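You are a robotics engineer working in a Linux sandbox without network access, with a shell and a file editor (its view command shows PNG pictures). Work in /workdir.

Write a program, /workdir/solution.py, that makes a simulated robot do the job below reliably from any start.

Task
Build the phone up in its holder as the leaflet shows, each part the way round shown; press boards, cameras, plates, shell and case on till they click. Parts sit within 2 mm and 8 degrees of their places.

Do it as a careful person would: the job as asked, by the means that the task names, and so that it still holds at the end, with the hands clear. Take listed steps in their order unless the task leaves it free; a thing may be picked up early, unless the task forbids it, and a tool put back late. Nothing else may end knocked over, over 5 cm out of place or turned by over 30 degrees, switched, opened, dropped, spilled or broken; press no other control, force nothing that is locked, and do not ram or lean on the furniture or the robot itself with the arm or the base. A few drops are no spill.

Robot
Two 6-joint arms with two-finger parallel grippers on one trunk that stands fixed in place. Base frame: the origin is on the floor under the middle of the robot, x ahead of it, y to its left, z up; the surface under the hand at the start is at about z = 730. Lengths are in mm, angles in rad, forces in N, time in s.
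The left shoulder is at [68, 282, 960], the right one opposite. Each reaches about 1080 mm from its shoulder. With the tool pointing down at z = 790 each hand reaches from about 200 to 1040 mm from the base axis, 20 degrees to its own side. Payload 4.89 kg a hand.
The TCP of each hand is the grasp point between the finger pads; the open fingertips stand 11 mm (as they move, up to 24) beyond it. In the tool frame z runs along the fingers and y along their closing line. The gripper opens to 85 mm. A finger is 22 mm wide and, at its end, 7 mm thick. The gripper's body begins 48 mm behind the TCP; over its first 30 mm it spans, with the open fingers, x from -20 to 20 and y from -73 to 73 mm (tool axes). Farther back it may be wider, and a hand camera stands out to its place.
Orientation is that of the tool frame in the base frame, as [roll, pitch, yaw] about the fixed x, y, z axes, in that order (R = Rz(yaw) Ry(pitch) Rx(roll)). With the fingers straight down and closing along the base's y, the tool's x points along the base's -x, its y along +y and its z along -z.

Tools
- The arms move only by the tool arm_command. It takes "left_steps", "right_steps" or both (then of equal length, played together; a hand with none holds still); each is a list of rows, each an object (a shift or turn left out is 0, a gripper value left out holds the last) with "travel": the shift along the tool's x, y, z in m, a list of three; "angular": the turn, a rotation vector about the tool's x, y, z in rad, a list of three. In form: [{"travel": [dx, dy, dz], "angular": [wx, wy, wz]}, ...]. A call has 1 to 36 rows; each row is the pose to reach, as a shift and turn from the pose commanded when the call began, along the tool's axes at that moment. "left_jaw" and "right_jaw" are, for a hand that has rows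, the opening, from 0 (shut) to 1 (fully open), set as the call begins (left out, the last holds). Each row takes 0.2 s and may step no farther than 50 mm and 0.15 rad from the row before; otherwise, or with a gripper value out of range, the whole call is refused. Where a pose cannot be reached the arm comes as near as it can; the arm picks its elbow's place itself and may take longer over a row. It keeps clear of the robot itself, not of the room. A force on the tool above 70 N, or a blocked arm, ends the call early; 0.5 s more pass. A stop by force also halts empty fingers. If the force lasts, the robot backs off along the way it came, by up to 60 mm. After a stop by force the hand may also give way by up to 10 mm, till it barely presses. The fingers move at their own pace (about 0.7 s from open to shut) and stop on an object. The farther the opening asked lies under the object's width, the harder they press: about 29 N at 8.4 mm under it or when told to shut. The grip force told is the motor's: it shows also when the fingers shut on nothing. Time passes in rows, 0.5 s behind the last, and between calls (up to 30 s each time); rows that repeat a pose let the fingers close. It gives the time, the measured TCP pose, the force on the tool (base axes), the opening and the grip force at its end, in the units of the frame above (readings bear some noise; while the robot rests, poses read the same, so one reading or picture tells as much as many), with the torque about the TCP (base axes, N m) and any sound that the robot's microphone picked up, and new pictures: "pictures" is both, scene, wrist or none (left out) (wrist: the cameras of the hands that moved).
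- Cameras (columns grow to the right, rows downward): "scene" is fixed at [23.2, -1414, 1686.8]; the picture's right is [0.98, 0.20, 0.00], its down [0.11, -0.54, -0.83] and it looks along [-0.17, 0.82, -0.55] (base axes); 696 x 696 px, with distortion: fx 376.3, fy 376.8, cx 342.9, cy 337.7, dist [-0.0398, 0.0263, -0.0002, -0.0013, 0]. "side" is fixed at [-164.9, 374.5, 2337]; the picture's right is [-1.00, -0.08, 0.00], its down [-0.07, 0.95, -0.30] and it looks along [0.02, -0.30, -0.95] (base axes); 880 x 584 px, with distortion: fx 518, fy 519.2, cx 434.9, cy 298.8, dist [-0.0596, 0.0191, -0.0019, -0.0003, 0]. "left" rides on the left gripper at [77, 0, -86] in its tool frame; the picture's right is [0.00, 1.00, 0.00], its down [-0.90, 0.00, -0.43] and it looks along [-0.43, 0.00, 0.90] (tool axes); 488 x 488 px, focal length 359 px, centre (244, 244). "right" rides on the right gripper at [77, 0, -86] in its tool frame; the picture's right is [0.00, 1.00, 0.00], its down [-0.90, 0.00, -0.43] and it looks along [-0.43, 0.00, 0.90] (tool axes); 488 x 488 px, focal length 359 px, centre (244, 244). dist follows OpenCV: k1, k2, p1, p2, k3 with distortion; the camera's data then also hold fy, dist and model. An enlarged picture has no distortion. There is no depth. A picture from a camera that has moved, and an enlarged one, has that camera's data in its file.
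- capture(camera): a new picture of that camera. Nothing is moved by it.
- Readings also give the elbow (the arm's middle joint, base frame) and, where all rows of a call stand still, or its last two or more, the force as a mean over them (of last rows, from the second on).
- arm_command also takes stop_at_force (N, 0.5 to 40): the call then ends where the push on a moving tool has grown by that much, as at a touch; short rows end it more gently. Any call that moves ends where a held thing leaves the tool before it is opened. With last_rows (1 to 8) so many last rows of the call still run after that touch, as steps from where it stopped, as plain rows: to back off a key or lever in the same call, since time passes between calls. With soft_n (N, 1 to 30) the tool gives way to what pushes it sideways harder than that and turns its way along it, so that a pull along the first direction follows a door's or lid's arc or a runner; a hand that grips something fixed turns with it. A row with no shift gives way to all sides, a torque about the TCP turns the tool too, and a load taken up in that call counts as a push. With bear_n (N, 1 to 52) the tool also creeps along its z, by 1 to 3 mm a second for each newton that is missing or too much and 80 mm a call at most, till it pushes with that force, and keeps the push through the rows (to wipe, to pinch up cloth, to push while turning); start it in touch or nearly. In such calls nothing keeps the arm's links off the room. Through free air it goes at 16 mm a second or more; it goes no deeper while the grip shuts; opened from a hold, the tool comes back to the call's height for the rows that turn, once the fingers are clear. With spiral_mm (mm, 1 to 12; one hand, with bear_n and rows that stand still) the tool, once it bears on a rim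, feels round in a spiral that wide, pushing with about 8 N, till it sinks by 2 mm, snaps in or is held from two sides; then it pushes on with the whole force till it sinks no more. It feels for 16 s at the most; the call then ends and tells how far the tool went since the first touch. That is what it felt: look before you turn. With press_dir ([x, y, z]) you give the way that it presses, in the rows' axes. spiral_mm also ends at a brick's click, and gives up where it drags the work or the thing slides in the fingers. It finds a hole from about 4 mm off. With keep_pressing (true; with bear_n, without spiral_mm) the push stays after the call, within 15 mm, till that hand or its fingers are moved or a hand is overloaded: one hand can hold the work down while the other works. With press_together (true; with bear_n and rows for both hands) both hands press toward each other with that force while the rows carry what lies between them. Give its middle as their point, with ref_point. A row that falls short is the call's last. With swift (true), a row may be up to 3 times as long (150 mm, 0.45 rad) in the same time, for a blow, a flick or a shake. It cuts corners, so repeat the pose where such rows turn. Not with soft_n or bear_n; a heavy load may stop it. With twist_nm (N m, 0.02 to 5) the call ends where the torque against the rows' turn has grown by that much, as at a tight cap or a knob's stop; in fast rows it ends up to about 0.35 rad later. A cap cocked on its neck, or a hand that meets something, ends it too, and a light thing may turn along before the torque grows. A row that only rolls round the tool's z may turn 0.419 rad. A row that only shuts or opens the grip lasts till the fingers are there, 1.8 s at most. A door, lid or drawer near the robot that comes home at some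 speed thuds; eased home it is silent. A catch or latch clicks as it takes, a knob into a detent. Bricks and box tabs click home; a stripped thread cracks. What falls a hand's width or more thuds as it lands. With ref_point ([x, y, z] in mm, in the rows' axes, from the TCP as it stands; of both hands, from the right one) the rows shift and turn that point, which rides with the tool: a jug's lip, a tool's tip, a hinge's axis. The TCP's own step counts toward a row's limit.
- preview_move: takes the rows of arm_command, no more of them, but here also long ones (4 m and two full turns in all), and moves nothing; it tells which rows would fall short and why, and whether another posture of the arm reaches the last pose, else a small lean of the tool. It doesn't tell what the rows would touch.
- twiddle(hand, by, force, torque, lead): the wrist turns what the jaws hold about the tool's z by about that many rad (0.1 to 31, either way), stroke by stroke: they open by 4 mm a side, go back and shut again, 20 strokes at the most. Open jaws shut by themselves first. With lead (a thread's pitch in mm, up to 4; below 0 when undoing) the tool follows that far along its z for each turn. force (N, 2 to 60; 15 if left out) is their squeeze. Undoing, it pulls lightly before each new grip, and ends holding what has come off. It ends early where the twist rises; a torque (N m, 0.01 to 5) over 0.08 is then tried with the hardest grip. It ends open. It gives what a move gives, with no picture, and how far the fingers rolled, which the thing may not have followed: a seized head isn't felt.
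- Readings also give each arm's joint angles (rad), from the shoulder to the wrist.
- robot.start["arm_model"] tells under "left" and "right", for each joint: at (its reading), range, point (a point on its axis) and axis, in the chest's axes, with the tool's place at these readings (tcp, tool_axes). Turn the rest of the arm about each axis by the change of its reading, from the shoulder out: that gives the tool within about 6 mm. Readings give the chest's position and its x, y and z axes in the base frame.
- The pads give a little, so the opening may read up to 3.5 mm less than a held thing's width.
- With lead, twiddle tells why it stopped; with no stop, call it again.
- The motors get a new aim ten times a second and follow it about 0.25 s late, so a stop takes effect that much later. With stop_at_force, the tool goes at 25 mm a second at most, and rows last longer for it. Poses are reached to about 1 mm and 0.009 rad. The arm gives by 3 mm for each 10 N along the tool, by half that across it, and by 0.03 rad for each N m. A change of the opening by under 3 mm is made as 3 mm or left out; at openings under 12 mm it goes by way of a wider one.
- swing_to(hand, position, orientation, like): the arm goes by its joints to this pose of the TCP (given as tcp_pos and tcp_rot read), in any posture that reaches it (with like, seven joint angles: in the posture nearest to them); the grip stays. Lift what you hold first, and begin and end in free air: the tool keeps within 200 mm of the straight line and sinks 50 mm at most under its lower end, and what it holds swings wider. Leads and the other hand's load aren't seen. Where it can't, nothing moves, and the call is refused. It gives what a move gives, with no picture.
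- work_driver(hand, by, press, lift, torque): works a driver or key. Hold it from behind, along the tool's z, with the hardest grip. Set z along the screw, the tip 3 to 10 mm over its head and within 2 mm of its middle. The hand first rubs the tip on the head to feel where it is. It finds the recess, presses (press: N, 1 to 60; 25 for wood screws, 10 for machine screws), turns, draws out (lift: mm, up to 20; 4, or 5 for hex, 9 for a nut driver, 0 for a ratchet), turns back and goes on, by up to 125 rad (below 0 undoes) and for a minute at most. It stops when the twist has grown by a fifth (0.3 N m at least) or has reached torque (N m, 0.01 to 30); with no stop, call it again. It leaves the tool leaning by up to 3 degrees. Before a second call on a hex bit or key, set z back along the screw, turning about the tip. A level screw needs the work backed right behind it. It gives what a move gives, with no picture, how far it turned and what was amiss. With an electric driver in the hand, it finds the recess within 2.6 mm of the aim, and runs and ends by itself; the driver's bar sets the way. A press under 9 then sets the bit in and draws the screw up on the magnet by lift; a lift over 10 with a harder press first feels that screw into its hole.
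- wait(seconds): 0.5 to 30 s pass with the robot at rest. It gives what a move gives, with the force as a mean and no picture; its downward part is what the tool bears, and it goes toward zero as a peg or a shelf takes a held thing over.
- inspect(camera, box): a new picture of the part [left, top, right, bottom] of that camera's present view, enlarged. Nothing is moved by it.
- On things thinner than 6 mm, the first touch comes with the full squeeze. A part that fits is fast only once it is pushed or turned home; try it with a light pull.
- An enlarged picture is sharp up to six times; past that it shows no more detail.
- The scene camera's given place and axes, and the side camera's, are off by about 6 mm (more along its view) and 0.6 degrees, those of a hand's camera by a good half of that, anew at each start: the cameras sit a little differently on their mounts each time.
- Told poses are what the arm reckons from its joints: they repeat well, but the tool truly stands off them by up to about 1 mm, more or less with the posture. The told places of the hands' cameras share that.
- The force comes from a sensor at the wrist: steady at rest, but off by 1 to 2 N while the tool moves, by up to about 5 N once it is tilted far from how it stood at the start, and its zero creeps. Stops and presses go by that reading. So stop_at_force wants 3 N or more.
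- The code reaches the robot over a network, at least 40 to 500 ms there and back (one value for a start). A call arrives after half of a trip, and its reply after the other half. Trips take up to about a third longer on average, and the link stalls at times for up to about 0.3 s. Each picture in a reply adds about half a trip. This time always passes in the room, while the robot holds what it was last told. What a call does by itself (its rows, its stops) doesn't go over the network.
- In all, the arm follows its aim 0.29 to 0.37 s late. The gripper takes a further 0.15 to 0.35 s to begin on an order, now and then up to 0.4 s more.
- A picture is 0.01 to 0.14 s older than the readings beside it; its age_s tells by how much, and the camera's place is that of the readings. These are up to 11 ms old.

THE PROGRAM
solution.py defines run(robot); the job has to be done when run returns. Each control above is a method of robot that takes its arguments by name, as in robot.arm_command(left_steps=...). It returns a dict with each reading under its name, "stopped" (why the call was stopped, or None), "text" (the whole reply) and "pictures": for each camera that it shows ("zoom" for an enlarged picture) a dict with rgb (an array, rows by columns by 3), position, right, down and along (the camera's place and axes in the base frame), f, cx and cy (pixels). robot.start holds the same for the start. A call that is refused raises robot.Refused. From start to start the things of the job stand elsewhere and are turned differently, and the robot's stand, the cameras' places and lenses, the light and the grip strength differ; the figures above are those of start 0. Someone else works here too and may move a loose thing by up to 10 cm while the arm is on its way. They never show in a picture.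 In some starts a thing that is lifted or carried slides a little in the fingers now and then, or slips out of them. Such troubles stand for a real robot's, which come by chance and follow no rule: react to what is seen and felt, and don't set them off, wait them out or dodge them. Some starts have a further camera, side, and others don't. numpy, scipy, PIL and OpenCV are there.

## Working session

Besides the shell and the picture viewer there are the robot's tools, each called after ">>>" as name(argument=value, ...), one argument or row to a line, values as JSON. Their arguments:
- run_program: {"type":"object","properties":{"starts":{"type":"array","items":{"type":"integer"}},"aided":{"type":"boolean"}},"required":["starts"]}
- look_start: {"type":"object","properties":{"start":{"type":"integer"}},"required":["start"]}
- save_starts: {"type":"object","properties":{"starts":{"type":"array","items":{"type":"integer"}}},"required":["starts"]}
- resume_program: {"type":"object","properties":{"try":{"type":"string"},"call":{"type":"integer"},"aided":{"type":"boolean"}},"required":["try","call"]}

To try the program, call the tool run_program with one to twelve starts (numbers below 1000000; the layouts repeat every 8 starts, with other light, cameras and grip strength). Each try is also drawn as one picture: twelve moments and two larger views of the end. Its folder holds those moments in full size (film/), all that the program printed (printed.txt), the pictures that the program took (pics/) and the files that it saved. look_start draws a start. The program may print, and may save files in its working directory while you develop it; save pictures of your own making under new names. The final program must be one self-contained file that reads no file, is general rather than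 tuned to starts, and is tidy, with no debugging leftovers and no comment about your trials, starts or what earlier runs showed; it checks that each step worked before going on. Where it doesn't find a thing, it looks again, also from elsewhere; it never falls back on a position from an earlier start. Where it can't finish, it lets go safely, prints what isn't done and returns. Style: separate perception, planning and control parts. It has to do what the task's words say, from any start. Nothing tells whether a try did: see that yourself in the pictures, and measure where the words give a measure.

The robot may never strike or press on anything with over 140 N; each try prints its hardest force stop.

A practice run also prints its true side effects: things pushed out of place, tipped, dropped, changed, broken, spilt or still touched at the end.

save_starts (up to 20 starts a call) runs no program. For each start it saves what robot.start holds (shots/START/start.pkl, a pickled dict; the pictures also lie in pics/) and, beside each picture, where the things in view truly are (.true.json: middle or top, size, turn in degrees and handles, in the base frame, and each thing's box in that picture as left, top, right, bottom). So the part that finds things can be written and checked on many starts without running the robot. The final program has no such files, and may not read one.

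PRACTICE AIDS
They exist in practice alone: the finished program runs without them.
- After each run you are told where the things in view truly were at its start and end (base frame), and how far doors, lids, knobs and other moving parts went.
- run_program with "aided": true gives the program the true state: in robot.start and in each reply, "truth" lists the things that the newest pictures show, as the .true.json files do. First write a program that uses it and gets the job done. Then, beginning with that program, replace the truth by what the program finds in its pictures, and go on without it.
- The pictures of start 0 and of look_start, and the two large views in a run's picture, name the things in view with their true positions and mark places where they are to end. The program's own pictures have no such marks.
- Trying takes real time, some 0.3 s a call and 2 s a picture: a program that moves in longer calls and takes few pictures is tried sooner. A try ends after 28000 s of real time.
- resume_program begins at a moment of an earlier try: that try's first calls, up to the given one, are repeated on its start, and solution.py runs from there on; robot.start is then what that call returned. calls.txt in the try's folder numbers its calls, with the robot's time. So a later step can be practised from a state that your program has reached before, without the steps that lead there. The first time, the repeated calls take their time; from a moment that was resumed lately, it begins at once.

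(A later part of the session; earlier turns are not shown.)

View /workdir/pics/b.png

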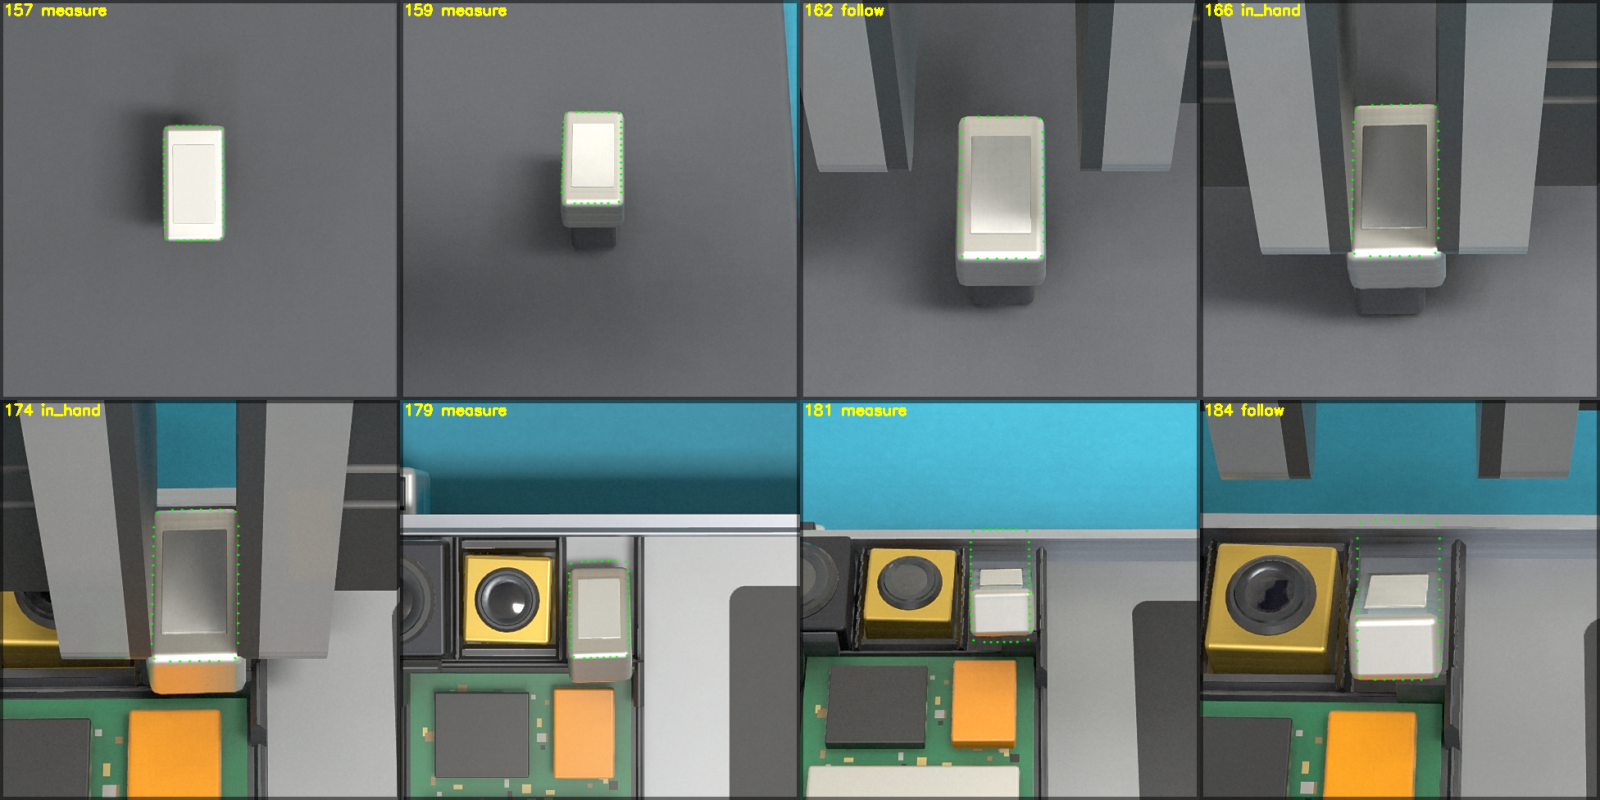

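View /workdir/pics/a.png

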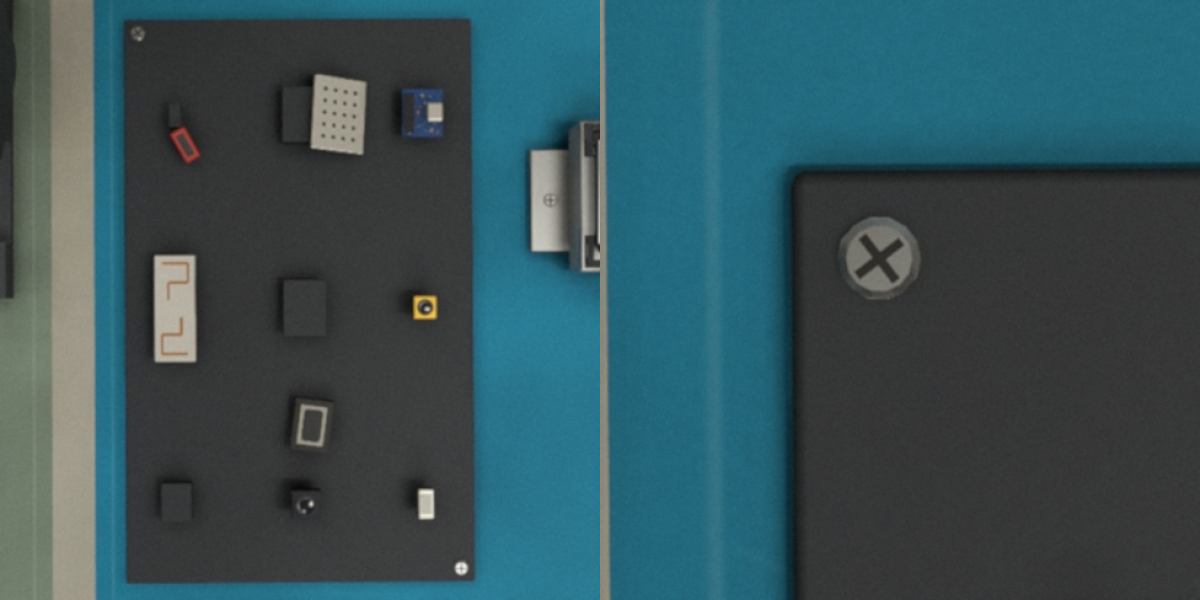

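```bash
cd /workdir; wc -l dev/src/*; cat dev/src/00_geometry.py dev/src/10_models.py
```

```text
   88 dev/src/00_geometry.py
  141 dev/src/10_models.py
  417 dev/src/20_perception.py
  135 dev/src/25_finding.py
  272 dev/src/30_planning.py
  145 dev/src/40_control.py
  282 dev/src/50_job.py
 1480 total
"""Builds the phone up in its holder, in the order of the leaflet.

Parts of this file: geometry, models (what the things look like and where they belong),
perception (finding things in the hand cameras' pictures), planning (grasps that clear the
surroundings), control (arm moves) and the job. Lengths are in mm, angles in rad, forces in N.
"""
import copy
from collections import namedtuple
from dataclasses import dataclass

import cv2
import numpy as np
from scipy.ndimage import gaussian_filter1d
from scipy.optimize import least_squares
from scipy.spatial.transform import Rotation

# ======================================================================================
# Geometry
# ======================================================================================

rad = np.radians
inv = np.linalg.inv
norm = np.linalg.norm
EX, EY, EZ = np.eye(3)


def pose(position=(0, 0, 0), rotation=None):
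    T = np.eye(4)
    T[:3, 3] = position
    if rotation is not None:
        T[:3, :3] = rotation
    return T


def shift(x=0.0, y=0.0, z=0.0):
    return pose((x, y, z))


def turn(axis, angle):
    return pose(rotation=cv2.Rodrigues(np.asarray(axis, float) * angle)[0])


def twist(x):
    """The pose of a six-vector: shift, then rotation vector."""
    return pose(x[:3], cv2.Rodrigues(np.array(x[3:6], float))[0])


def untwist(T):
    return np.r_[T[:3, 3], Rotation.from_matrix(T[:3, :3]).as_rotvec()]


def apply(T, points):
    return np.asarray(points, float) @ T[:3, :3].T + T[:3, 3]


def unit(v):
    return v / np.maximum(norm(v, axis=-1, keepdims=True), 1e-12)


def placed(T, position):
    """T's orientation at another position."""
    return pose(position, T[:3, :3])


def heading(T):
    return np.arctan2(T[1, 0], T[0, 0])


def tilt(T):
    return np.arccos(np.clip(T[2, 2], -1, 1))


def angle_between(A, B):
    return np.arccos(np.clip((np.trace(A[:3, :3].T @ B[:3, :3]) - 1) / 2, -1, 1))


def levelled(T):
    """T turned the least way so that the axis nearest to the vertical is vertical."""
    k = np.argmax(np.abs(T[2, :3]))
    up = T[:3, k] * np.sign(T[2, k])
    return placed(turn(unit(np.cross(up, EZ)), np.arccos(min(1.0, up[2]))) @ T, T[:3, 3])


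def box_corners(low, high):
    return np.array([[x, y, z] for x in (low[0], high[0]) for y in (low[1], high[1])
                     for z in (low[2], high[2])], float)


# ======================================================================================
# Models
# ======================================================================================
# A thing's frame has its origin under its middle. For a phone part the right way round it is
# parallel to the chassis's frame: y towards the camera end, x away from the SIM slot, z up.

Prism = namedtuple('Prism', 'x y sx sy z0 z1 colour corner fillet traced', defaults=(0.0, 0.0, True))
Prism.__doc__ = 'An upright prism on a rounded rectangle; with z0 == z1, a mark on a face.'

BLACK, DARK, GREY, SILVER, WHITE = (48, 48, 48), (66, 66, 67), (125, 125, 125), (165, 160, 150), (200, 196, 186)
GREEN, BLUE, NAVY, RED = (42, 88, 58), (44, 70, 118), (64, 84, 128), (162, 52, 46)
ORANGE, COPPER, GOLD, YELLOW, PINK = (200, 116, 37), (180, 115, 50), (200, 157, 55), (195, 143, 32), (208, 88, 140)


def mark(x, y, sx, sy, z, colour, corner=0.0):
    return Prism(x, y, sx, sy, z, z, colour, corner)


def disc(x, y, diameter, z0, z1, colour):
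    return Prism(x, y, diameter, diameter, z0, z1, colour, diameter / 2)


def block(x, y, sx, sy, z0, z1, colour, inset=0.0):
    """A box whose sides lie in the shade, so that only the outline of its top shows well."""
    shaded = tuple(0.6 * c for c in colour)
    return [Prism(x, y, sx, sy, z0, z1, shaded, traced=False), mark(x, y, sx - inset, sy - inset, z1, colour)]


LOOKS = {
    'main board': [
        *block(0, 0, 34.2, 26.2, 0, 1.0, GREEN),
        *block(10.04, 4.53, 10.1, 11.1, 1.0, 2.2, BLACK),
        *block(10.29, -7.55, 10.5, 7.05, 1.0, 2.7, ORANGE),
        *block(-6.83, 0, 17.2, 22.9, 1.0, 2.7, SILVER)],
    'large camera': [
        Prism(0, 0, 13.5, 13.5, 0, 5.9, BLACK, fillet=0.4),
        disc(0, 0, 10.8, 5.9, 6.3, DARK),
        disc(0, 0, 8.75, 6.4, 6.4, (60, 60, 62)),
        disc(0, 0, 6.05, 6.9, 6.9, BLACK)],
    'small camera': [
        Prism(0, 0, 10.1, 10.1, 0, 5.6, GOLD, fillet=0.4),
        disc(0, 0, 7.55, 5.6, 6.0, BLACK)],
    'earpiece': [
        Prism(0, 0, 15.2, 7.2, 0, 5.35, RED, fillet=0.9),
        mark(0, 0, 11.27, 4.04, 5.35, DARK)],
    'vibration motor': [
        Prism(0, 0, 13.5, 7, 0, 5.5, GREY, fillet=0.8, traced=False),
        mark(0, 0, 13.2, 6.8, 5.0, WHITE, 0.8)],
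    'charging board': [
        *block(0, 0, 22.1, 18.8, 0, 1.0, BLUE),
        *block(0, 6.05, 18.1, 4.04, 1.0, 3.0, BLACK),
        *block(0, -5.36, 8.8, 7.5, 1.0, 4.3, SILVER, 0.8)],
    'loudspeaker': [
        *block(0, 0, 24.8, 18.8, 0, 5.4, BLACK, 0.4),
        mark(0, 0, 18.1, 12.1, 5.7, SILVER),
        mark(0, 0, 15.06, 9.03, 5.7, DARK, 2)],
    'battery': [
        Prism(0, 0, 50.55, 62.65, 0, 6, SILVER, fillet=1.0),
        mark(0, 24.96, 46, 8, 6, ORANGE)],
    'board shield': block(0, 0, 34.1, 26.1, 0, 1.0, SILVER) + [
        disc(5.515 * i, 5.02 * j, 1.95, 1.0, 1.0, BLACK) for i in (-2, -1, 0, 1, 2) for j in (-1.5, -0.5, 0.5, 1.5)],
    'antenna plate': block(0, 0, 49, 18.8, 0, 1.0, WHITE) + [
        mark(s * x, s * y, sx, sy, 1.0, COPPER) for s in (1, -1)
        for x, y, sx, sy in ((21.1, 0, 1.4, 12), (16.55, -6, 9.1, 1.4), (12, -1.5, 1.4, 9), (8, 3, 8, 1.4))],
    'rear shell': [
        Prism(0, 0, 57.2, 128.4, 0, 5.6, NAVY, 8, 0.8),
        mark(18.48, 47.65, 14.9, 29.84, 5.6, BLACK, 6)],
    'SIM carrier': [
        *block(0, 0, 22.9, 14.3, 0, 1.8, DARK),
        mark(-10.4, 0, 2.1, 14.3, 1.8, SILVER),
        mark(2.04, 0, 12.14, 8.95, 1.8, PINK)],
    'bumper case': [
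        Prism(0, 0, 61, 132.2, 0, 10.6, YELLOW, 10, 0.8),
        mark(18.3, 47.1, 16, 30.5, 10.6, BLACK)],
    'chassis': [
        Prism(0, 0, 57.2, 128.4, 3.0, 3.0, GREY, 8, traced=False),
        mark(18.66, 54.29, 2.4, 7.0, 2.9, GOLD),
        mark(18.66, 40.35, 2.2, 6.0, 2.9, GOLD),
        mark(18.66, 29.61, 6.0, 2.0, 2.9, GOLD),
        mark(0.0, 57.61, 8.0, 2.0, 2.9, GOLD),
        mark(-14.04, 20.07, 10.0, 4.0, 2.9, GOLD),
        mark(12.04, -50.88, 7.0, 3.0, 2.9, GOLD),
        mark(-13.04, -50.88, 12.0, 3.0, 2.9, GOLD),
        mark(0.0, -11.04, 40.0, 50.0, 3.0, BLACK, 2),
        Prism(-7.1, 38.94, 34.8, 26.8, 5.5, 5.5, DARK, traced=False),
        mark(4.0, 38.94, 3.15, 14.15, 5.5, GOLD)],
    'chassis from afar': [
        mark(0, 0, 57.2, 128.4, 5, GREY, 8),
        mark(0.0, -11.04, 40.0, 50.0, 3.0, BLACK, 2),
        mark(-7.1, 38.94, 36, 28, 5.5, DARK)],
    'tray': [mark(0, 0, 265, 165, 0, DARK)],
}


@dataclass(frozen=True)
class Part:
    name: str
    side: str           # the arm that handles it, and the tray that it comes on
    stand: tuple        # its pedestal, in the tray's frame
    seat: tuple         # its place, in the chassis's frame
    height: float       # of its highest point
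    guide: float        # how far the walls around that place rise above it
    ways: int           # how many headings look the same
    thumb: tuple        # where the shut fingers press on it: x and y from its middle, and their pitch
    clicks: bool
    tumbles: bool = False   # stout enough to rest on a side


PARTS = [
    Part('main board', 'left', (-2.5, -2.5), (-7.1, 38.94, 5.45), 2.7, 4.2, 1, (0, 0, 0), True),
    Part('large camera', 'left', (-92.5, -2.5), (18.66, 54.29, 3), 6.95, 3.0, 4, (5, 1, 0), True, True),
    Part('small camera', 'left', (-2.5, -57.5), (18.66, 40.35, 3), 6.65, 3.0, 4, (5, -2.5, 0), True, True),
    Part('vibration motor', 'left', (-92.5, -57.5), (18.66, 29.6, 3), 5.45, 3.0, 2, (5, -4, 0), False, True),
    Part('earpiece', 'left', (87.5, 57.5), (0, 57.6, 3), 5.35, 3.0, 2, (-4, 4, 0), False, True),
    Part('charging board', 'left', (87.5, -57.5), (-13.04, -50.88, 3), 4.35, 4.4, 1, (0, -1, -25), True),
    Part('loudspeaker', 'left', (-92.5, 57.5), (12.04, -50.88, 3), 5.35, 3.0, 2, (-4, 0, 0), False),
    Part('battery', 'right', (97.5, 32.5), (0, -7.7, 3), 6.0, 3.0, 1, (0, 0, 0), False),
    Part('board shield', 'left', (87.5, -2.5), (-7.1, 38.94, 8.15), 1.0, 1.8, 2, (0, 0, 0), True),
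    Part('antenna plate', 'left', (-2.5, 57.5), (0, -50.88, 8.4), 1.0, 1.6, 2, (0, 0, 0), True),
    Part('rear shell', 'right', (-92.5, -2.5), (0, 0, 6.0), 5.6, 1.0, 1, (0, 0, 0), True),
    Part('SIM carrier', 'right', (97.5, -52.5), (-17.1, 38.94, 2.55), 1.8, 0.0, 1, (0, 0, 0), False),
    Part('bumper case', 'right', (2.5, -2.5), (0, 0, 2.0), 10.6, 1.0, 1, (0, 0, 0), True),
]

SIM = PARTS[-2]

# Heights in the chassis's frame.
TABLE, MAT, TRAY, PEDESTAL, FLOOR, SAFE = -21.0, -20.0, -17.0, -10.0, 3.0, 26.0
PEDESTAL_SHARE = 0.75

WIDEST, PAD_HALF_WIDTH, PAD_THICKNESS = 85.0, 11.0, 7.0
WALL, SLOT_ENTRY = -28.6, 14.7    # the wall with the SIM slot; how far the carrier sticks out when it is let go

# What stands in the fingers' way at the holder: x from, to, y from, to, top.
CHASSIS_BLOCKS = [(-28.6, 28.6, -64.3, 64.3, 7.4), (-24, 24, -90, 90, 0)] + [
    (*x, *y, 10.1) for x in ((-25.5, -20), (6, 11.3)) for y in ((24.5, 30), (47, 53.5))] + [
    (*sorted((s * x0, s * x1)), *y, top) for s in (1, -1) for x0, x1, y, top in (
        (24.7, 25.8, (-56, -46), 10.1), (15, 22, (-41.4, -40.3), 10.1), (15, 22, (-61.5, -60.4), 10.1),
        (15, 34, (50, 70), 2.1), (15, 34, (-70, -50), 2.1))]
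```

```bash
cd /workdir; cat dev/src/20_perception.py
```

```text
# ======================================================================================
# Perception
# ======================================================================================

def rounded_rectangle(sx, sy, radius):
    if radius <= 0:
        return np.array([[sx, sy], [-sx, sy], [-sx, -sy], [sx, -sy]]) / 2
    arcs = [np.array([a * (sx / 2 - radius), b * (sy / 2 - radius)])
            + radius * np.array([np.cos(t), np.sin(t)])
            for k, (a, b) in enumerate(((1, 1), (-1, 1), (-1, -1), (1, -1)))
            for t in (k + np.linspace(0, 1, 6)) * np.pi / 2]
    return np.array(arcs)


def prism_hull(p):
    rings = []
    for a in (0.0, np.pi / 4, np.pi / 2) if p.fillet else (0.0,):
        inset, rise = p.fillet * (1 - np.cos(a)), p.fillet * (1 - np.sin(a))
        ring = rounded_rectangle(p.sx - 2 * inset, p.sy - 2 * inset, max(p.corner, p.fillet) - inset) + (p.x, p.y)
        rings += [np.c_[ring, np.full(len(ring), z)] for z in (p.z0 + rise, p.z1 - rise)]
    return np.vstack(rings)


def prism_edges(p, spacing):
    """Points on a prism's edges: place, direction, both faces' normals, outward direction, radius."""
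    corner = max(p.corner - p.fillet, 0.0)
    hx, hy = p.sx / 2 - p.fillet - corner, p.sy / 2 - p.fillet - corner
    z0, z1 = p.z0 + p.fillet, p.z1 - p.fillet
    centre, rim, rows = np.array([p.x, p.y, 0.0]), [], []

    def spread(length, least):
        count = max(least, round(length / spacing))
        return (np.arange(count) + 0.5) / count

    for k in range(4):
        n = turn(EZ, k * np.pi / 2)[:3, 0]
        t = np.cross(EZ, n)
        depth, half = (hx, hy) if k % 2 == 0 else (hy, hx)
        pivot = centre + depth * n + half * t
        if half > 0.9:
            rim += [(centre + (depth + corner) * n + (2 * u - 1) * (half - 0.3) * t, n) for u in spread(2 * half, 2)]
        if corner > 0:
            for a in spread(corner * np.pi / 2, 1) * np.pi / 2:
                m = np.cos(a) * n + np.sin(a) * t
                rim.append((pivot + corner * m, m))
        elif z1 - z0 > 2.5:
            rows += [(pivot + (z0 + u * (z1 - z0)) * EZ, EZ, n, t, n + t) for u in spread(z1 - z0, 2)]
    for point, n in rim:
        t = np.cross(EZ, n)
        if p.z0 == p.z1:
            rows.append((point + p.z1 * EZ, t, EZ, -EZ, n))
        else:
            rows += [(point + z1 * EZ, t, EZ, n, n + EZ), (point + z0 * EZ, t, -EZ, n, n - EZ)]
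    return np.array(rows).reshape(-1, 5, 3)


class Shape:
    """A thing's looks: which edges and colours a camera sees of it."""

    def __init__(self, prisms):
        self.prisms = prisms
        self.hulls = [prism_hull(p) for p in prisms]
        points = np.vstack(self.hulls)
        self.low, self.high = points.min(0), points.max(0)
        self.size, self.middle = self.high - self.low, (self.low + self.high) / 2
        self.radius = norm(self.size) / 2
        self.corners = box_corners(self.low, self.high)
        spacing = np.clip(self.radius / 14, 0.9, 2.5)
        found = [(k, prism_edges(p, spacing)) for k, p in enumerate(prisms) if p.traced]
        self.edges = np.concatenate([rows for _, rows in found])
        self.owner = np.concatenate([np.full(len(rows), k + 1) for k, rows in found])
        self.fillet = np.array([0.0] + [p.fillet for p in prisms])[self.owner]
        self.tints = tint(np.array([(0, 0, 0)] + [p.colour for p in prisms], np.float32))

    def paint(self, view, T):
        """A label image of the thing in that view: each pixel's prism, counted from 1."""
        eye = apply(inv(T), view.eye)
        labels = np.zeros(view.rgb.shape[:2], np.uint8)
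        order = range(len(self.prisms))
        if eye[2] < self.prisms[0].z1:
            order = [k for k in reversed(order) if self.prisms[k].z1 > self.prisms[k].z0]
        for k in order:
            hull = cv2.convexHull(np.round(view.project(apply(T, self.hulls[k])) * 16).astype(np.int32))
            cv2.fillConvexPoly(labels, hull, k + 1, shift=4)
        return labels

    def outline(self, view, T, labels=None):
        """The visible edge points and their outward directions (own frame), and their indices."""
        place, along, first, second, out = self.edges.transpose(1, 0, 2)
        sight = unit(place - apply(inv(T), view.eye))
        across = unit(np.cross(along, sight))
        across *= np.sign((across * out).sum(1))[:, None]
        points = place + self.fillet[:, None] * across
        keep = (((first * sight).sum(1) < 0) != ((second * sight).sum(1) < 0)) & (np.abs((along * sight).sum(1)) < 0.9)
        labels = self.paint(view, T) if labels is None else labels
        pixels = view.project(apply(T, points))
        step = 2 * unit(view.project(apply(T, points + 0.1 * across)) - pixels)
        behind = pick_pixels(labels, pixels + step)
        keep &= pick_pixels(labels, pixels - step) == self.owner
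        keep &= (behind != self.owner) & np.any(self.tints[behind] != self.tints[self.owner], axis=1)
        keep &= pick_pixels(view.clear, pixels) > 0
        return points[keep], along[keep], np.flatnonzero(keep)


def pick_pixels(image, pixels):
    """The image's values at these pixels; 0 outside."""
    u, v = np.round(pixels).astype(int).T
    inside = (u >= 0) & (v >= 0) & (u < image.shape[1]) & (v < image.shape[0])
    return image[v * inside, u * inside] * inside


OPPONENT = np.array([[1, 1, 1], [4, -4, 0], [2.4, 2.4, -4.8]], np.float32)
DARK_FLOOR = 45
VIEW_SLACK = 0.3


def tint(rgb):
    """Colour as log brightness and two hues that hardly depend on the light."""
    channels = rgb @ OPPONENT.T
    total = channels[..., :1] + DARK_FLOOR
    return np.concatenate([np.log(total), channels[..., 1:] / total], -1)


def told_pose(picture):
    u, _, v = np.linalg.svd(np.array([picture['right'], picture['down'], picture['along']], float).T)
    return pose(picture['position'], u @ v)


class View:
    """A hand camera's picture, with the camera's nominal pose and how it sits off that."""

    def __init__(self, picture, nominal, mount):
        self.rgb, self.nominal = np.asarray(picture['rgb']), nominal
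        self.f = float(picture['f'])
        self.centre = np.array([picture['cx'], picture['cy']], float) - 0.5
        self.tint = tint(self.rgb.astype(np.float32))
        self.channels = self.rgb.astype(np.float32) @ OPPONENT.T
        self.clear = np.zeros(self.rgb.shape[:2], np.uint8)
        self.clear[4:-4, 4:-4] = 1
        self.fields = {}
        spots = np.mgrid[20:len(self.rgb) - 20:24, 20:len(self.rgb) - 20:24].reshape(2, -1).T
        self.grain = np.median(edge_profiles(self, spots, np.tile([1.0, 0.0], (len(spots), 1)), 2)[1])
        self.remount(mount)

    def remount(self, mount):
        self.pose = self.nominal @ mount
        self.eye, self.inverse = self.pose[:3, 3], inv(self.pose)

    def project(self, points):
        q = apply(self.inverse, points)
        return q[..., :2] / np.maximum(q[..., 2:], 1.0) * self.f + self.centre

    def ray(self, pixel):
        return unit(self.pose[:3, :3] @ np.r_[(pixel - self.centre) / self.f, 1.0])

    def ground(self, pixel, z):
        ray = self.ray(np.asarray(pixel, float))
        return self.eye + ray * (z - self.eye[2]) / ray[2]

    def scale(self, point):
        """Pixels per mm at that point."""
        return self.f / max(apply(self.inverse, point)[2], 1.0)

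    def hide(self, points):
        """Leaves out what lies behind the convex body with these corners."""
        cv2.fillConvexPoly(self.clear, cv2.convexHull(np.round(self.project(points)).astype(np.int32)), 0)

    def unhidden(self):
        twin = copy.copy(self)
        twin.clear = np.pad(np.ones_like(self.clear[4:-4, 4:-4]), 4)
        return twin

    def field(self, step):
        """Edge direction (as a doubled angle) and tint on a grid of that many pixels."""
        if step not in self.fields:
            smooth = cv2.GaussianBlur(self.tint, (0, 0), max(0.8, 0.4 * step))
            gx, gy = (cv2.Sobel(smooth, cv2.CV_32F, *d, scale=max(2, step) / 8) for d in ((1, 0), (0, 1)))
            double = np.dstack([(gx * gx - gy * gy).sum(2), (2 * gx * gy).sum(2)])
            double /= (gx * gx + gy * gy).sum(2)[..., None] + 0.07 ** 2
            double = cv2.GaussianBlur(double, (0, 0), 0.5 * step)
            self.fields[step] = np.ascontiguousarray(np.dstack([double, smooth])[::step, ::step].transpose(2, 0, 1))
        return self.fields[step]


def tint_agreement(seen, expected):
    """1 where the tints (first axis) are alike, falling to 0."""
    gap = ((seen[0] - expected[0]) / 0.9) ** 2 + ((seen[1] - expected[1]) ** 2 + (seen[2] - expected[2]) ** 2) / 0.55 ** 2
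    return np.exp(-gap)


def face_samples(shape, view, labels, count=48):
    """Pixels inside the thing's faces, with the tint to expect and a weight that favours small faces."""
    x, y, w, h = cv2.boundingRect(labels)
    patch = cv2.copyMakeBorder(labels[y:y + h, x:x + w], 1, 1, 1, 1, cv2.BORDER_CONSTANT) if w else labels[:1, :1] * 0
    square = np.ones((3, 3), np.uint8)
    v, u = np.nonzero((patch > 0) & (cv2.erode(patch, square) == cv2.dilate(patch, square)))
    pixels, tints = np.c_[u + x - 1, v + y - 1], shape.tints[patch[v, u]]
    visible = pick_pixels(view.clear, pixels) > 0
    pixels, tints = pixels[visible], tints[visible]
    if len(pixels) < 4:
        return np.zeros((0, 2)), np.zeros((0, 3))
    _, group, sizes = np.unique(tints[:, 0], return_inverse=True, return_counts=True)
    order = np.argsort(group, kind='stable')
    weight = np.cumsum(sizes[group[order]] ** -0.5)
    chosen = order[np.searchsorted(weight, (np.arange(count) + 0.5) / count * weight[-1])]
    return pixels[chosen], tints[chosen]


def match_map(shape, view, T, reach, step):
    """How well the thing, posed so, matches the picture at each shift of up to reach grid steps."""
    labels = shape.paint(view, T)
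    points, along, _ = shape.outline(view, T, labels)
    inner, tints = face_samples(shape, view, labels)
    if len(points) < 8 or not len(inner):
        return np.zeros((2 * reach + 1,) * 2)
    few = slice(None, None, len(points) // 90 + 1)
    pixels = view.project(apply(T, points[few]))
    tx, ty = unit(view.project(apply(T, points[few] + 0.1 * along[few])) - pixels).T
    key = (step, reach)
    if key not in view.fields:
        padded = np.pad(view.field(step), ((0, 0), (reach, reach + 1), (reach, reach + 1)))
        view.fields[key] = np.lib.stride_tricks.sliding_window_view(padded, (2 * reach + 1,) * 2, axis=(1, 2))
    windows = view.fields[key]
    u, v = np.round(pixels / step).astype(int).T
    edges = np.tensordot(np.array([ty * ty - tx * tx, -2 * tx * ty], np.float32), windows[:2, v, u], 2) / len(u)
    u, v = np.round(inner / step).astype(int).T
    return edges + tint_agreement(windows[2:, v, u], tints.T[..., None, None]).mean(0)


def best_shift(shape, view, T, reach_mm, cell_mm):
    """The best match near T: its score and the pixel where the thing's middle then lies."""
    middle = apply(T, shape.middle)
    scale = view.scale(middle)
    step = max(1, round(cell_mm * scale))
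    reach = int(np.ceil(reach_mm * scale / step))
    scores = match_map(shape, view, T, reach, step)
    v, u = np.unravel_index(scores.argmax(), scores.shape)
    return scores[v, u], view.project(middle) + (np.array([u, v]) - reach) * step


def edge_profiles(view, pixels, normals, reach):
    """Edge strength across each model edge, at steps of half a pixel."""
    offsets = np.arange(-reach - 3, reach + 3.01, 0.5)
    along = np.c_[normals[:, 1], -normals[:, 0]]
    profile = 0
    for side in (-2.0, -0.7, 0.7, 2.0):
        at = ((pixels + side * along)[:, None] + offsets[:, None] * normals[:, None]).astype(np.float32)
        profile = profile + cv2.remap(view.channels, at[..., 0], at[..., 1], cv2.INTER_LINEAR,
                                      borderMode=cv2.BORDER_REPLICATE) / 4
    slope = norm(2 * gaussian_filter1d(profile, 2.0, axis=1, order=1) * (1, 0.7, 0.7), axis=2)
    slope /= profile[..., 0].mean(1, keepdims=True) + DARK_FLOOR
    return offsets[5:-5], slope[:, 5:-5]


def trace(shape, view, T, reach):
    """Matches the model's edge points to the picture's edges within reach pixels.

    Gives the points (own frame), the pixels found, the edges' normals and a weight from 0 to 1.
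    """
    points, along, _ = shape.outline(view, T)
    if not len(points):
        return points, np.zeros((0, 2)), np.zeros((0, 2)), np.zeros(0)
    pixels = view.project(apply(T, points))
    tangent = unit(view.project(apply(T, points + 0.1 * along)) - pixels)
    normals = np.c_[-tangent[:, 1], tangent[:, 0]]
    offsets, slope = edge_profiles(view, pixels, normals, np.ceil(reach))
    left, mid, right = slope[:, :-2], slope[:, 1:-1], slope[:, 2:]
    strength = mid ** 3 / (mid ** 3 + (0.012 + 2.5 * view.grain) ** 3) * ((mid >= left) & (mid > right))
    best = (strength * mid ** 0.4 * np.exp(-(offsets[1:-1] / reach) ** 2)).argmax(1)
    at = np.arange(len(best)), best
    bend = np.minimum(left[at] - 2 * mid[at] + right[at], -1e-9)
    offset = offsets[1:-1][best] + np.clip(0.25 * (left[at] - right[at]) / bend, -0.5, 0.5)
    return points, pixels + offset[:, None] * normals, normals, strength[at]


class Sighting(namedtuple('Sighting', 'pose edges markings colour')):
    """A fitted pose, and how far the pictures bear out all its edges, those on its top, and its colours."""

    def score(self):
        return self.edges + 0.5 * self.colour

    def merit(self):
        """The score for choosing between lies: a bare side matches more easily than the marked top."""
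        return self.colour * (self.edges + min(self.markings, 0.6) * (tilt(self.pose) < rad(50)))


def refine(shape, views, T, reaches=(8, 5, 3, 2), prior=None):
    """Moves T till the model's edges lie on the pictures' edges.

    Each view may be off by a little, as the arm's readings are. The prior is a pose and a
    6 x 6 weight matrix for deviations from it, in the thing's frame.
    """
    count = len(views)
    slack = np.zeros((count, 3))
    for reach in reaches:
        traced = [trace(shape, view, shift(*d) @ T, reach) for view, d in zip(views, slack)]
        for _ in range(3):
            H = np.diag([0.5] * 3 + [0.5 * shape.radius ** 2] * 3 + [VIEW_SLACK ** -2] * 3 * count)
            g = np.r_[np.zeros(6), -slack.ravel() / VIEW_SLACK ** 2]
            for k, (view, (points, found, normals, weight)) in enumerate(zip(views, traced)):
                own = shift(*slack[k]) @ T
                q = apply(view.inverse @ own, points)
                miss = ((found - view.project(apply(own, points))) * normals).sum(1)
                pull = np.c_[normals, -(normals * q[:, :2]).sum(1) / q[:, 2]] * view.f / q[:, 2:] @ view.inverse[:3, :3]
                J = np.zeros((len(points), len(g)))
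                J[:, :3], J[:, 6 + 3 * k:9 + 3 * k] = pull @ T[:3, :3], pull * (count > 1)
                J[:, 3:6] = np.cross(points, J[:, :3])
                w = 0.3 * weight / (1 + (miss / (0.35 * reach)) ** 2)
                H, g = H + (J.T * w) @ J, g + J.T @ (w * miss)
            if prior is not None:
                H[:6, :6] += prior[1]
                g[:6] += prior[1] @ untwist(inv(T) @ prior[0])
            step = np.linalg.solve(H, g)
            T, slack = T @ twist(step), slack + step[6:].reshape(-1, 3)
    return Sighting(T, *support(shape, views, [shift(*d) @ T for d in slack]))


def support(shape, views, poses):
    """From 0 to 1: the share of all edges and of the markings' edges that show, and how alike the colours are."""
    edges, marked, tints, kinds = [], [], [], []
    for view, T in zip(views, poses):
        labels = shape.paint(view, T)
        points, found, _, weight = trace(shape, view, T, 2)
        edges.append(weight * np.exp(-(norm(found - view.project(apply(T, points)), axis=1) / 1.5) ** 2))
        marked.append(shape.owner[shape.outline(view, T, labels)[2]] > 1)
        pixels, expected = face_samples(shape, view, labels, 120)
        u, v = pixels.astype(int).T
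        tints.append(tint_agreement(view.tint[v, u].T, expected.T))
        kinds.append(expected[:, 0])
    edges, marked, tints, kinds = (np.concatenate(values) for values in (edges, marked, tints, kinds))
    colour = np.prod([tints[kinds == kind].mean() ** (kinds == kind).mean() for kind in np.unique(kinds)]) if len(kinds) else 0.0
    return edges.sum() / max(len(edges), 12), edges[marked].sum() / max(marked.sum(), 12), colour


def meeting_point(views, pixels):
    """The point nearest to the rays through these pixels, and by how much they miss it."""
    across = [np.eye(3) - np.outer(r, r) for r in (v.ray(p) for v, p in zip(views, pixels))]
    point = np.linalg.solve(sum(across), sum(A @ v.eye for A, v in zip(across, views)))
    return point, max(norm(A @ (point - v.eye)) for A, v in zip(across, views))


def centred(shape, T, point):
    """T shifted so that the thing's middle lies at that point."""
    return placed(T, point - T[:3, :3] @ shape.middle)


def best_matches(shape, view, guesses, reach_mm, cell_mm):
    """Each guess shifted across the view to where it matches best: scores and poses, the best first."""
    matches = []
    for T in guesses:
        score, pixel = best_shift(shape, view, T, reach_mm, cell_mm)
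        distance = norm(apply(T, shape.middle) - view.eye)
        matches.append((score, centred(shape, T, view.eye + distance * view.ray(pixel))))
    return sorted(matches, key=lambda match: -match[0])


def leanings(shape, T, turns, tilts):
    """T turned about the vertical and leant to eight sides, about the thing's middle."""
    leans = [np.eye(4)] + [turn((np.cos(a), np.sin(a), 0), t) for t in tilts for a in np.arange(8) * np.pi / 4]
    middle = apply(T, shape.middle)
    return [centred(shape, turn(EZ, heading_of(T) + a) @ lean @ turn(EZ, -heading_of(T)) @ T, middle)
            for a in turns for lean in leans]


def heading_of(T):
    """The heading of the first of the thing's axes that lies about level."""
    k = 0 if abs(T[2, 0]) < 0.8 else 1
    return np.arctan2(T[1, k], T[0, k])


def stereo_fit(shape, views, guesses, reach_mm=9, keep=5):
    """The pose that fits two or more close views best, starting from these guesses."""
    cell = np.clip(shape.radius / 35, 0.35, 1.0)
    matches = []
    for T in guesses:
        scores, pixels = zip(*(best_shift(shape, view, T, reach_mm, cell) for view in views))
        point, miss = meeting_point(views, pixels)
        matches.append((np.mean(scores) - 0.1 * max(miss - cell, 0), centred(shape, T, point)))
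    matches.sort(key=lambda match: -match[0])
    return max((refine(shape, views, T, (10, 7, 5, 3, 2)) for _, T in matches[:keep]), key=Sighting.score)


SHAPES = {name: Shape(prisms) for name, prisms in LOOKS.items()}


def calibrate(views, chassis):
    """How the camera sits on its mount, and the chassis's pose, from views of the empty chassis."""
    shape, fits = SHAPES['chassis'], []
    middle = apply(chassis, shape.middle)
    for view in views:
        guesses = [shift(*(deeper * unit(middle - view.eye))) @ chassis for deeper in range(-24, 25, 4)]
        fits.append(refine(shape, [view], best_matches(shape, view, guesses, 14, 0.6)[0][1], (4, 3, 2)))
    mount = np.zeros(6)
    for _ in range(2):
        traced = [trace(shape, view, fit.pose, 2) for view, fit in zip(views, fits)]

        def misses(x):
            rows = [mount_weight * x[:6], [300 * x[9], 300 * x[10]]]
            for k, (view, (points, found, normals, weight)) in enumerate(zip(views, traced)):
                wobble = x[12 + 6 * k:18 + 6 * k]
                view.remount(twist(x[:6]) @ twist(wobble))
                miss = ((view.project(apply(chassis @ twist(x[6:12]), points)) - found) * normals).sum(1)
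                rows += [miss * weight, wobble_weight * wobble]
            return np.concatenate(rows)

        mount_weight, wobble_weight = np.array([0.15, 0.15, 0.05, 80, 80, 80]), np.repeat([3, 1200], 3)
        size = np.tile(np.repeat([1, 0.01], 3), 2 + len(views))
        x = least_squares(misses, np.r_[mount, np.zeros(6 + 6 * len(views))], x_scale=size, loss='soft_l1').x
        misses(x)
        mount, chassis = x[:6], levelled(chassis @ twist(x[6:12]))
        fits = [refine(shape, [view], chassis, (3, 2)) for view in views]
    quality = min(fit.edges for fit in fits)
    for view in views:
        view.remount(twist(mount))
    return twist(mount), chassis, quality
```

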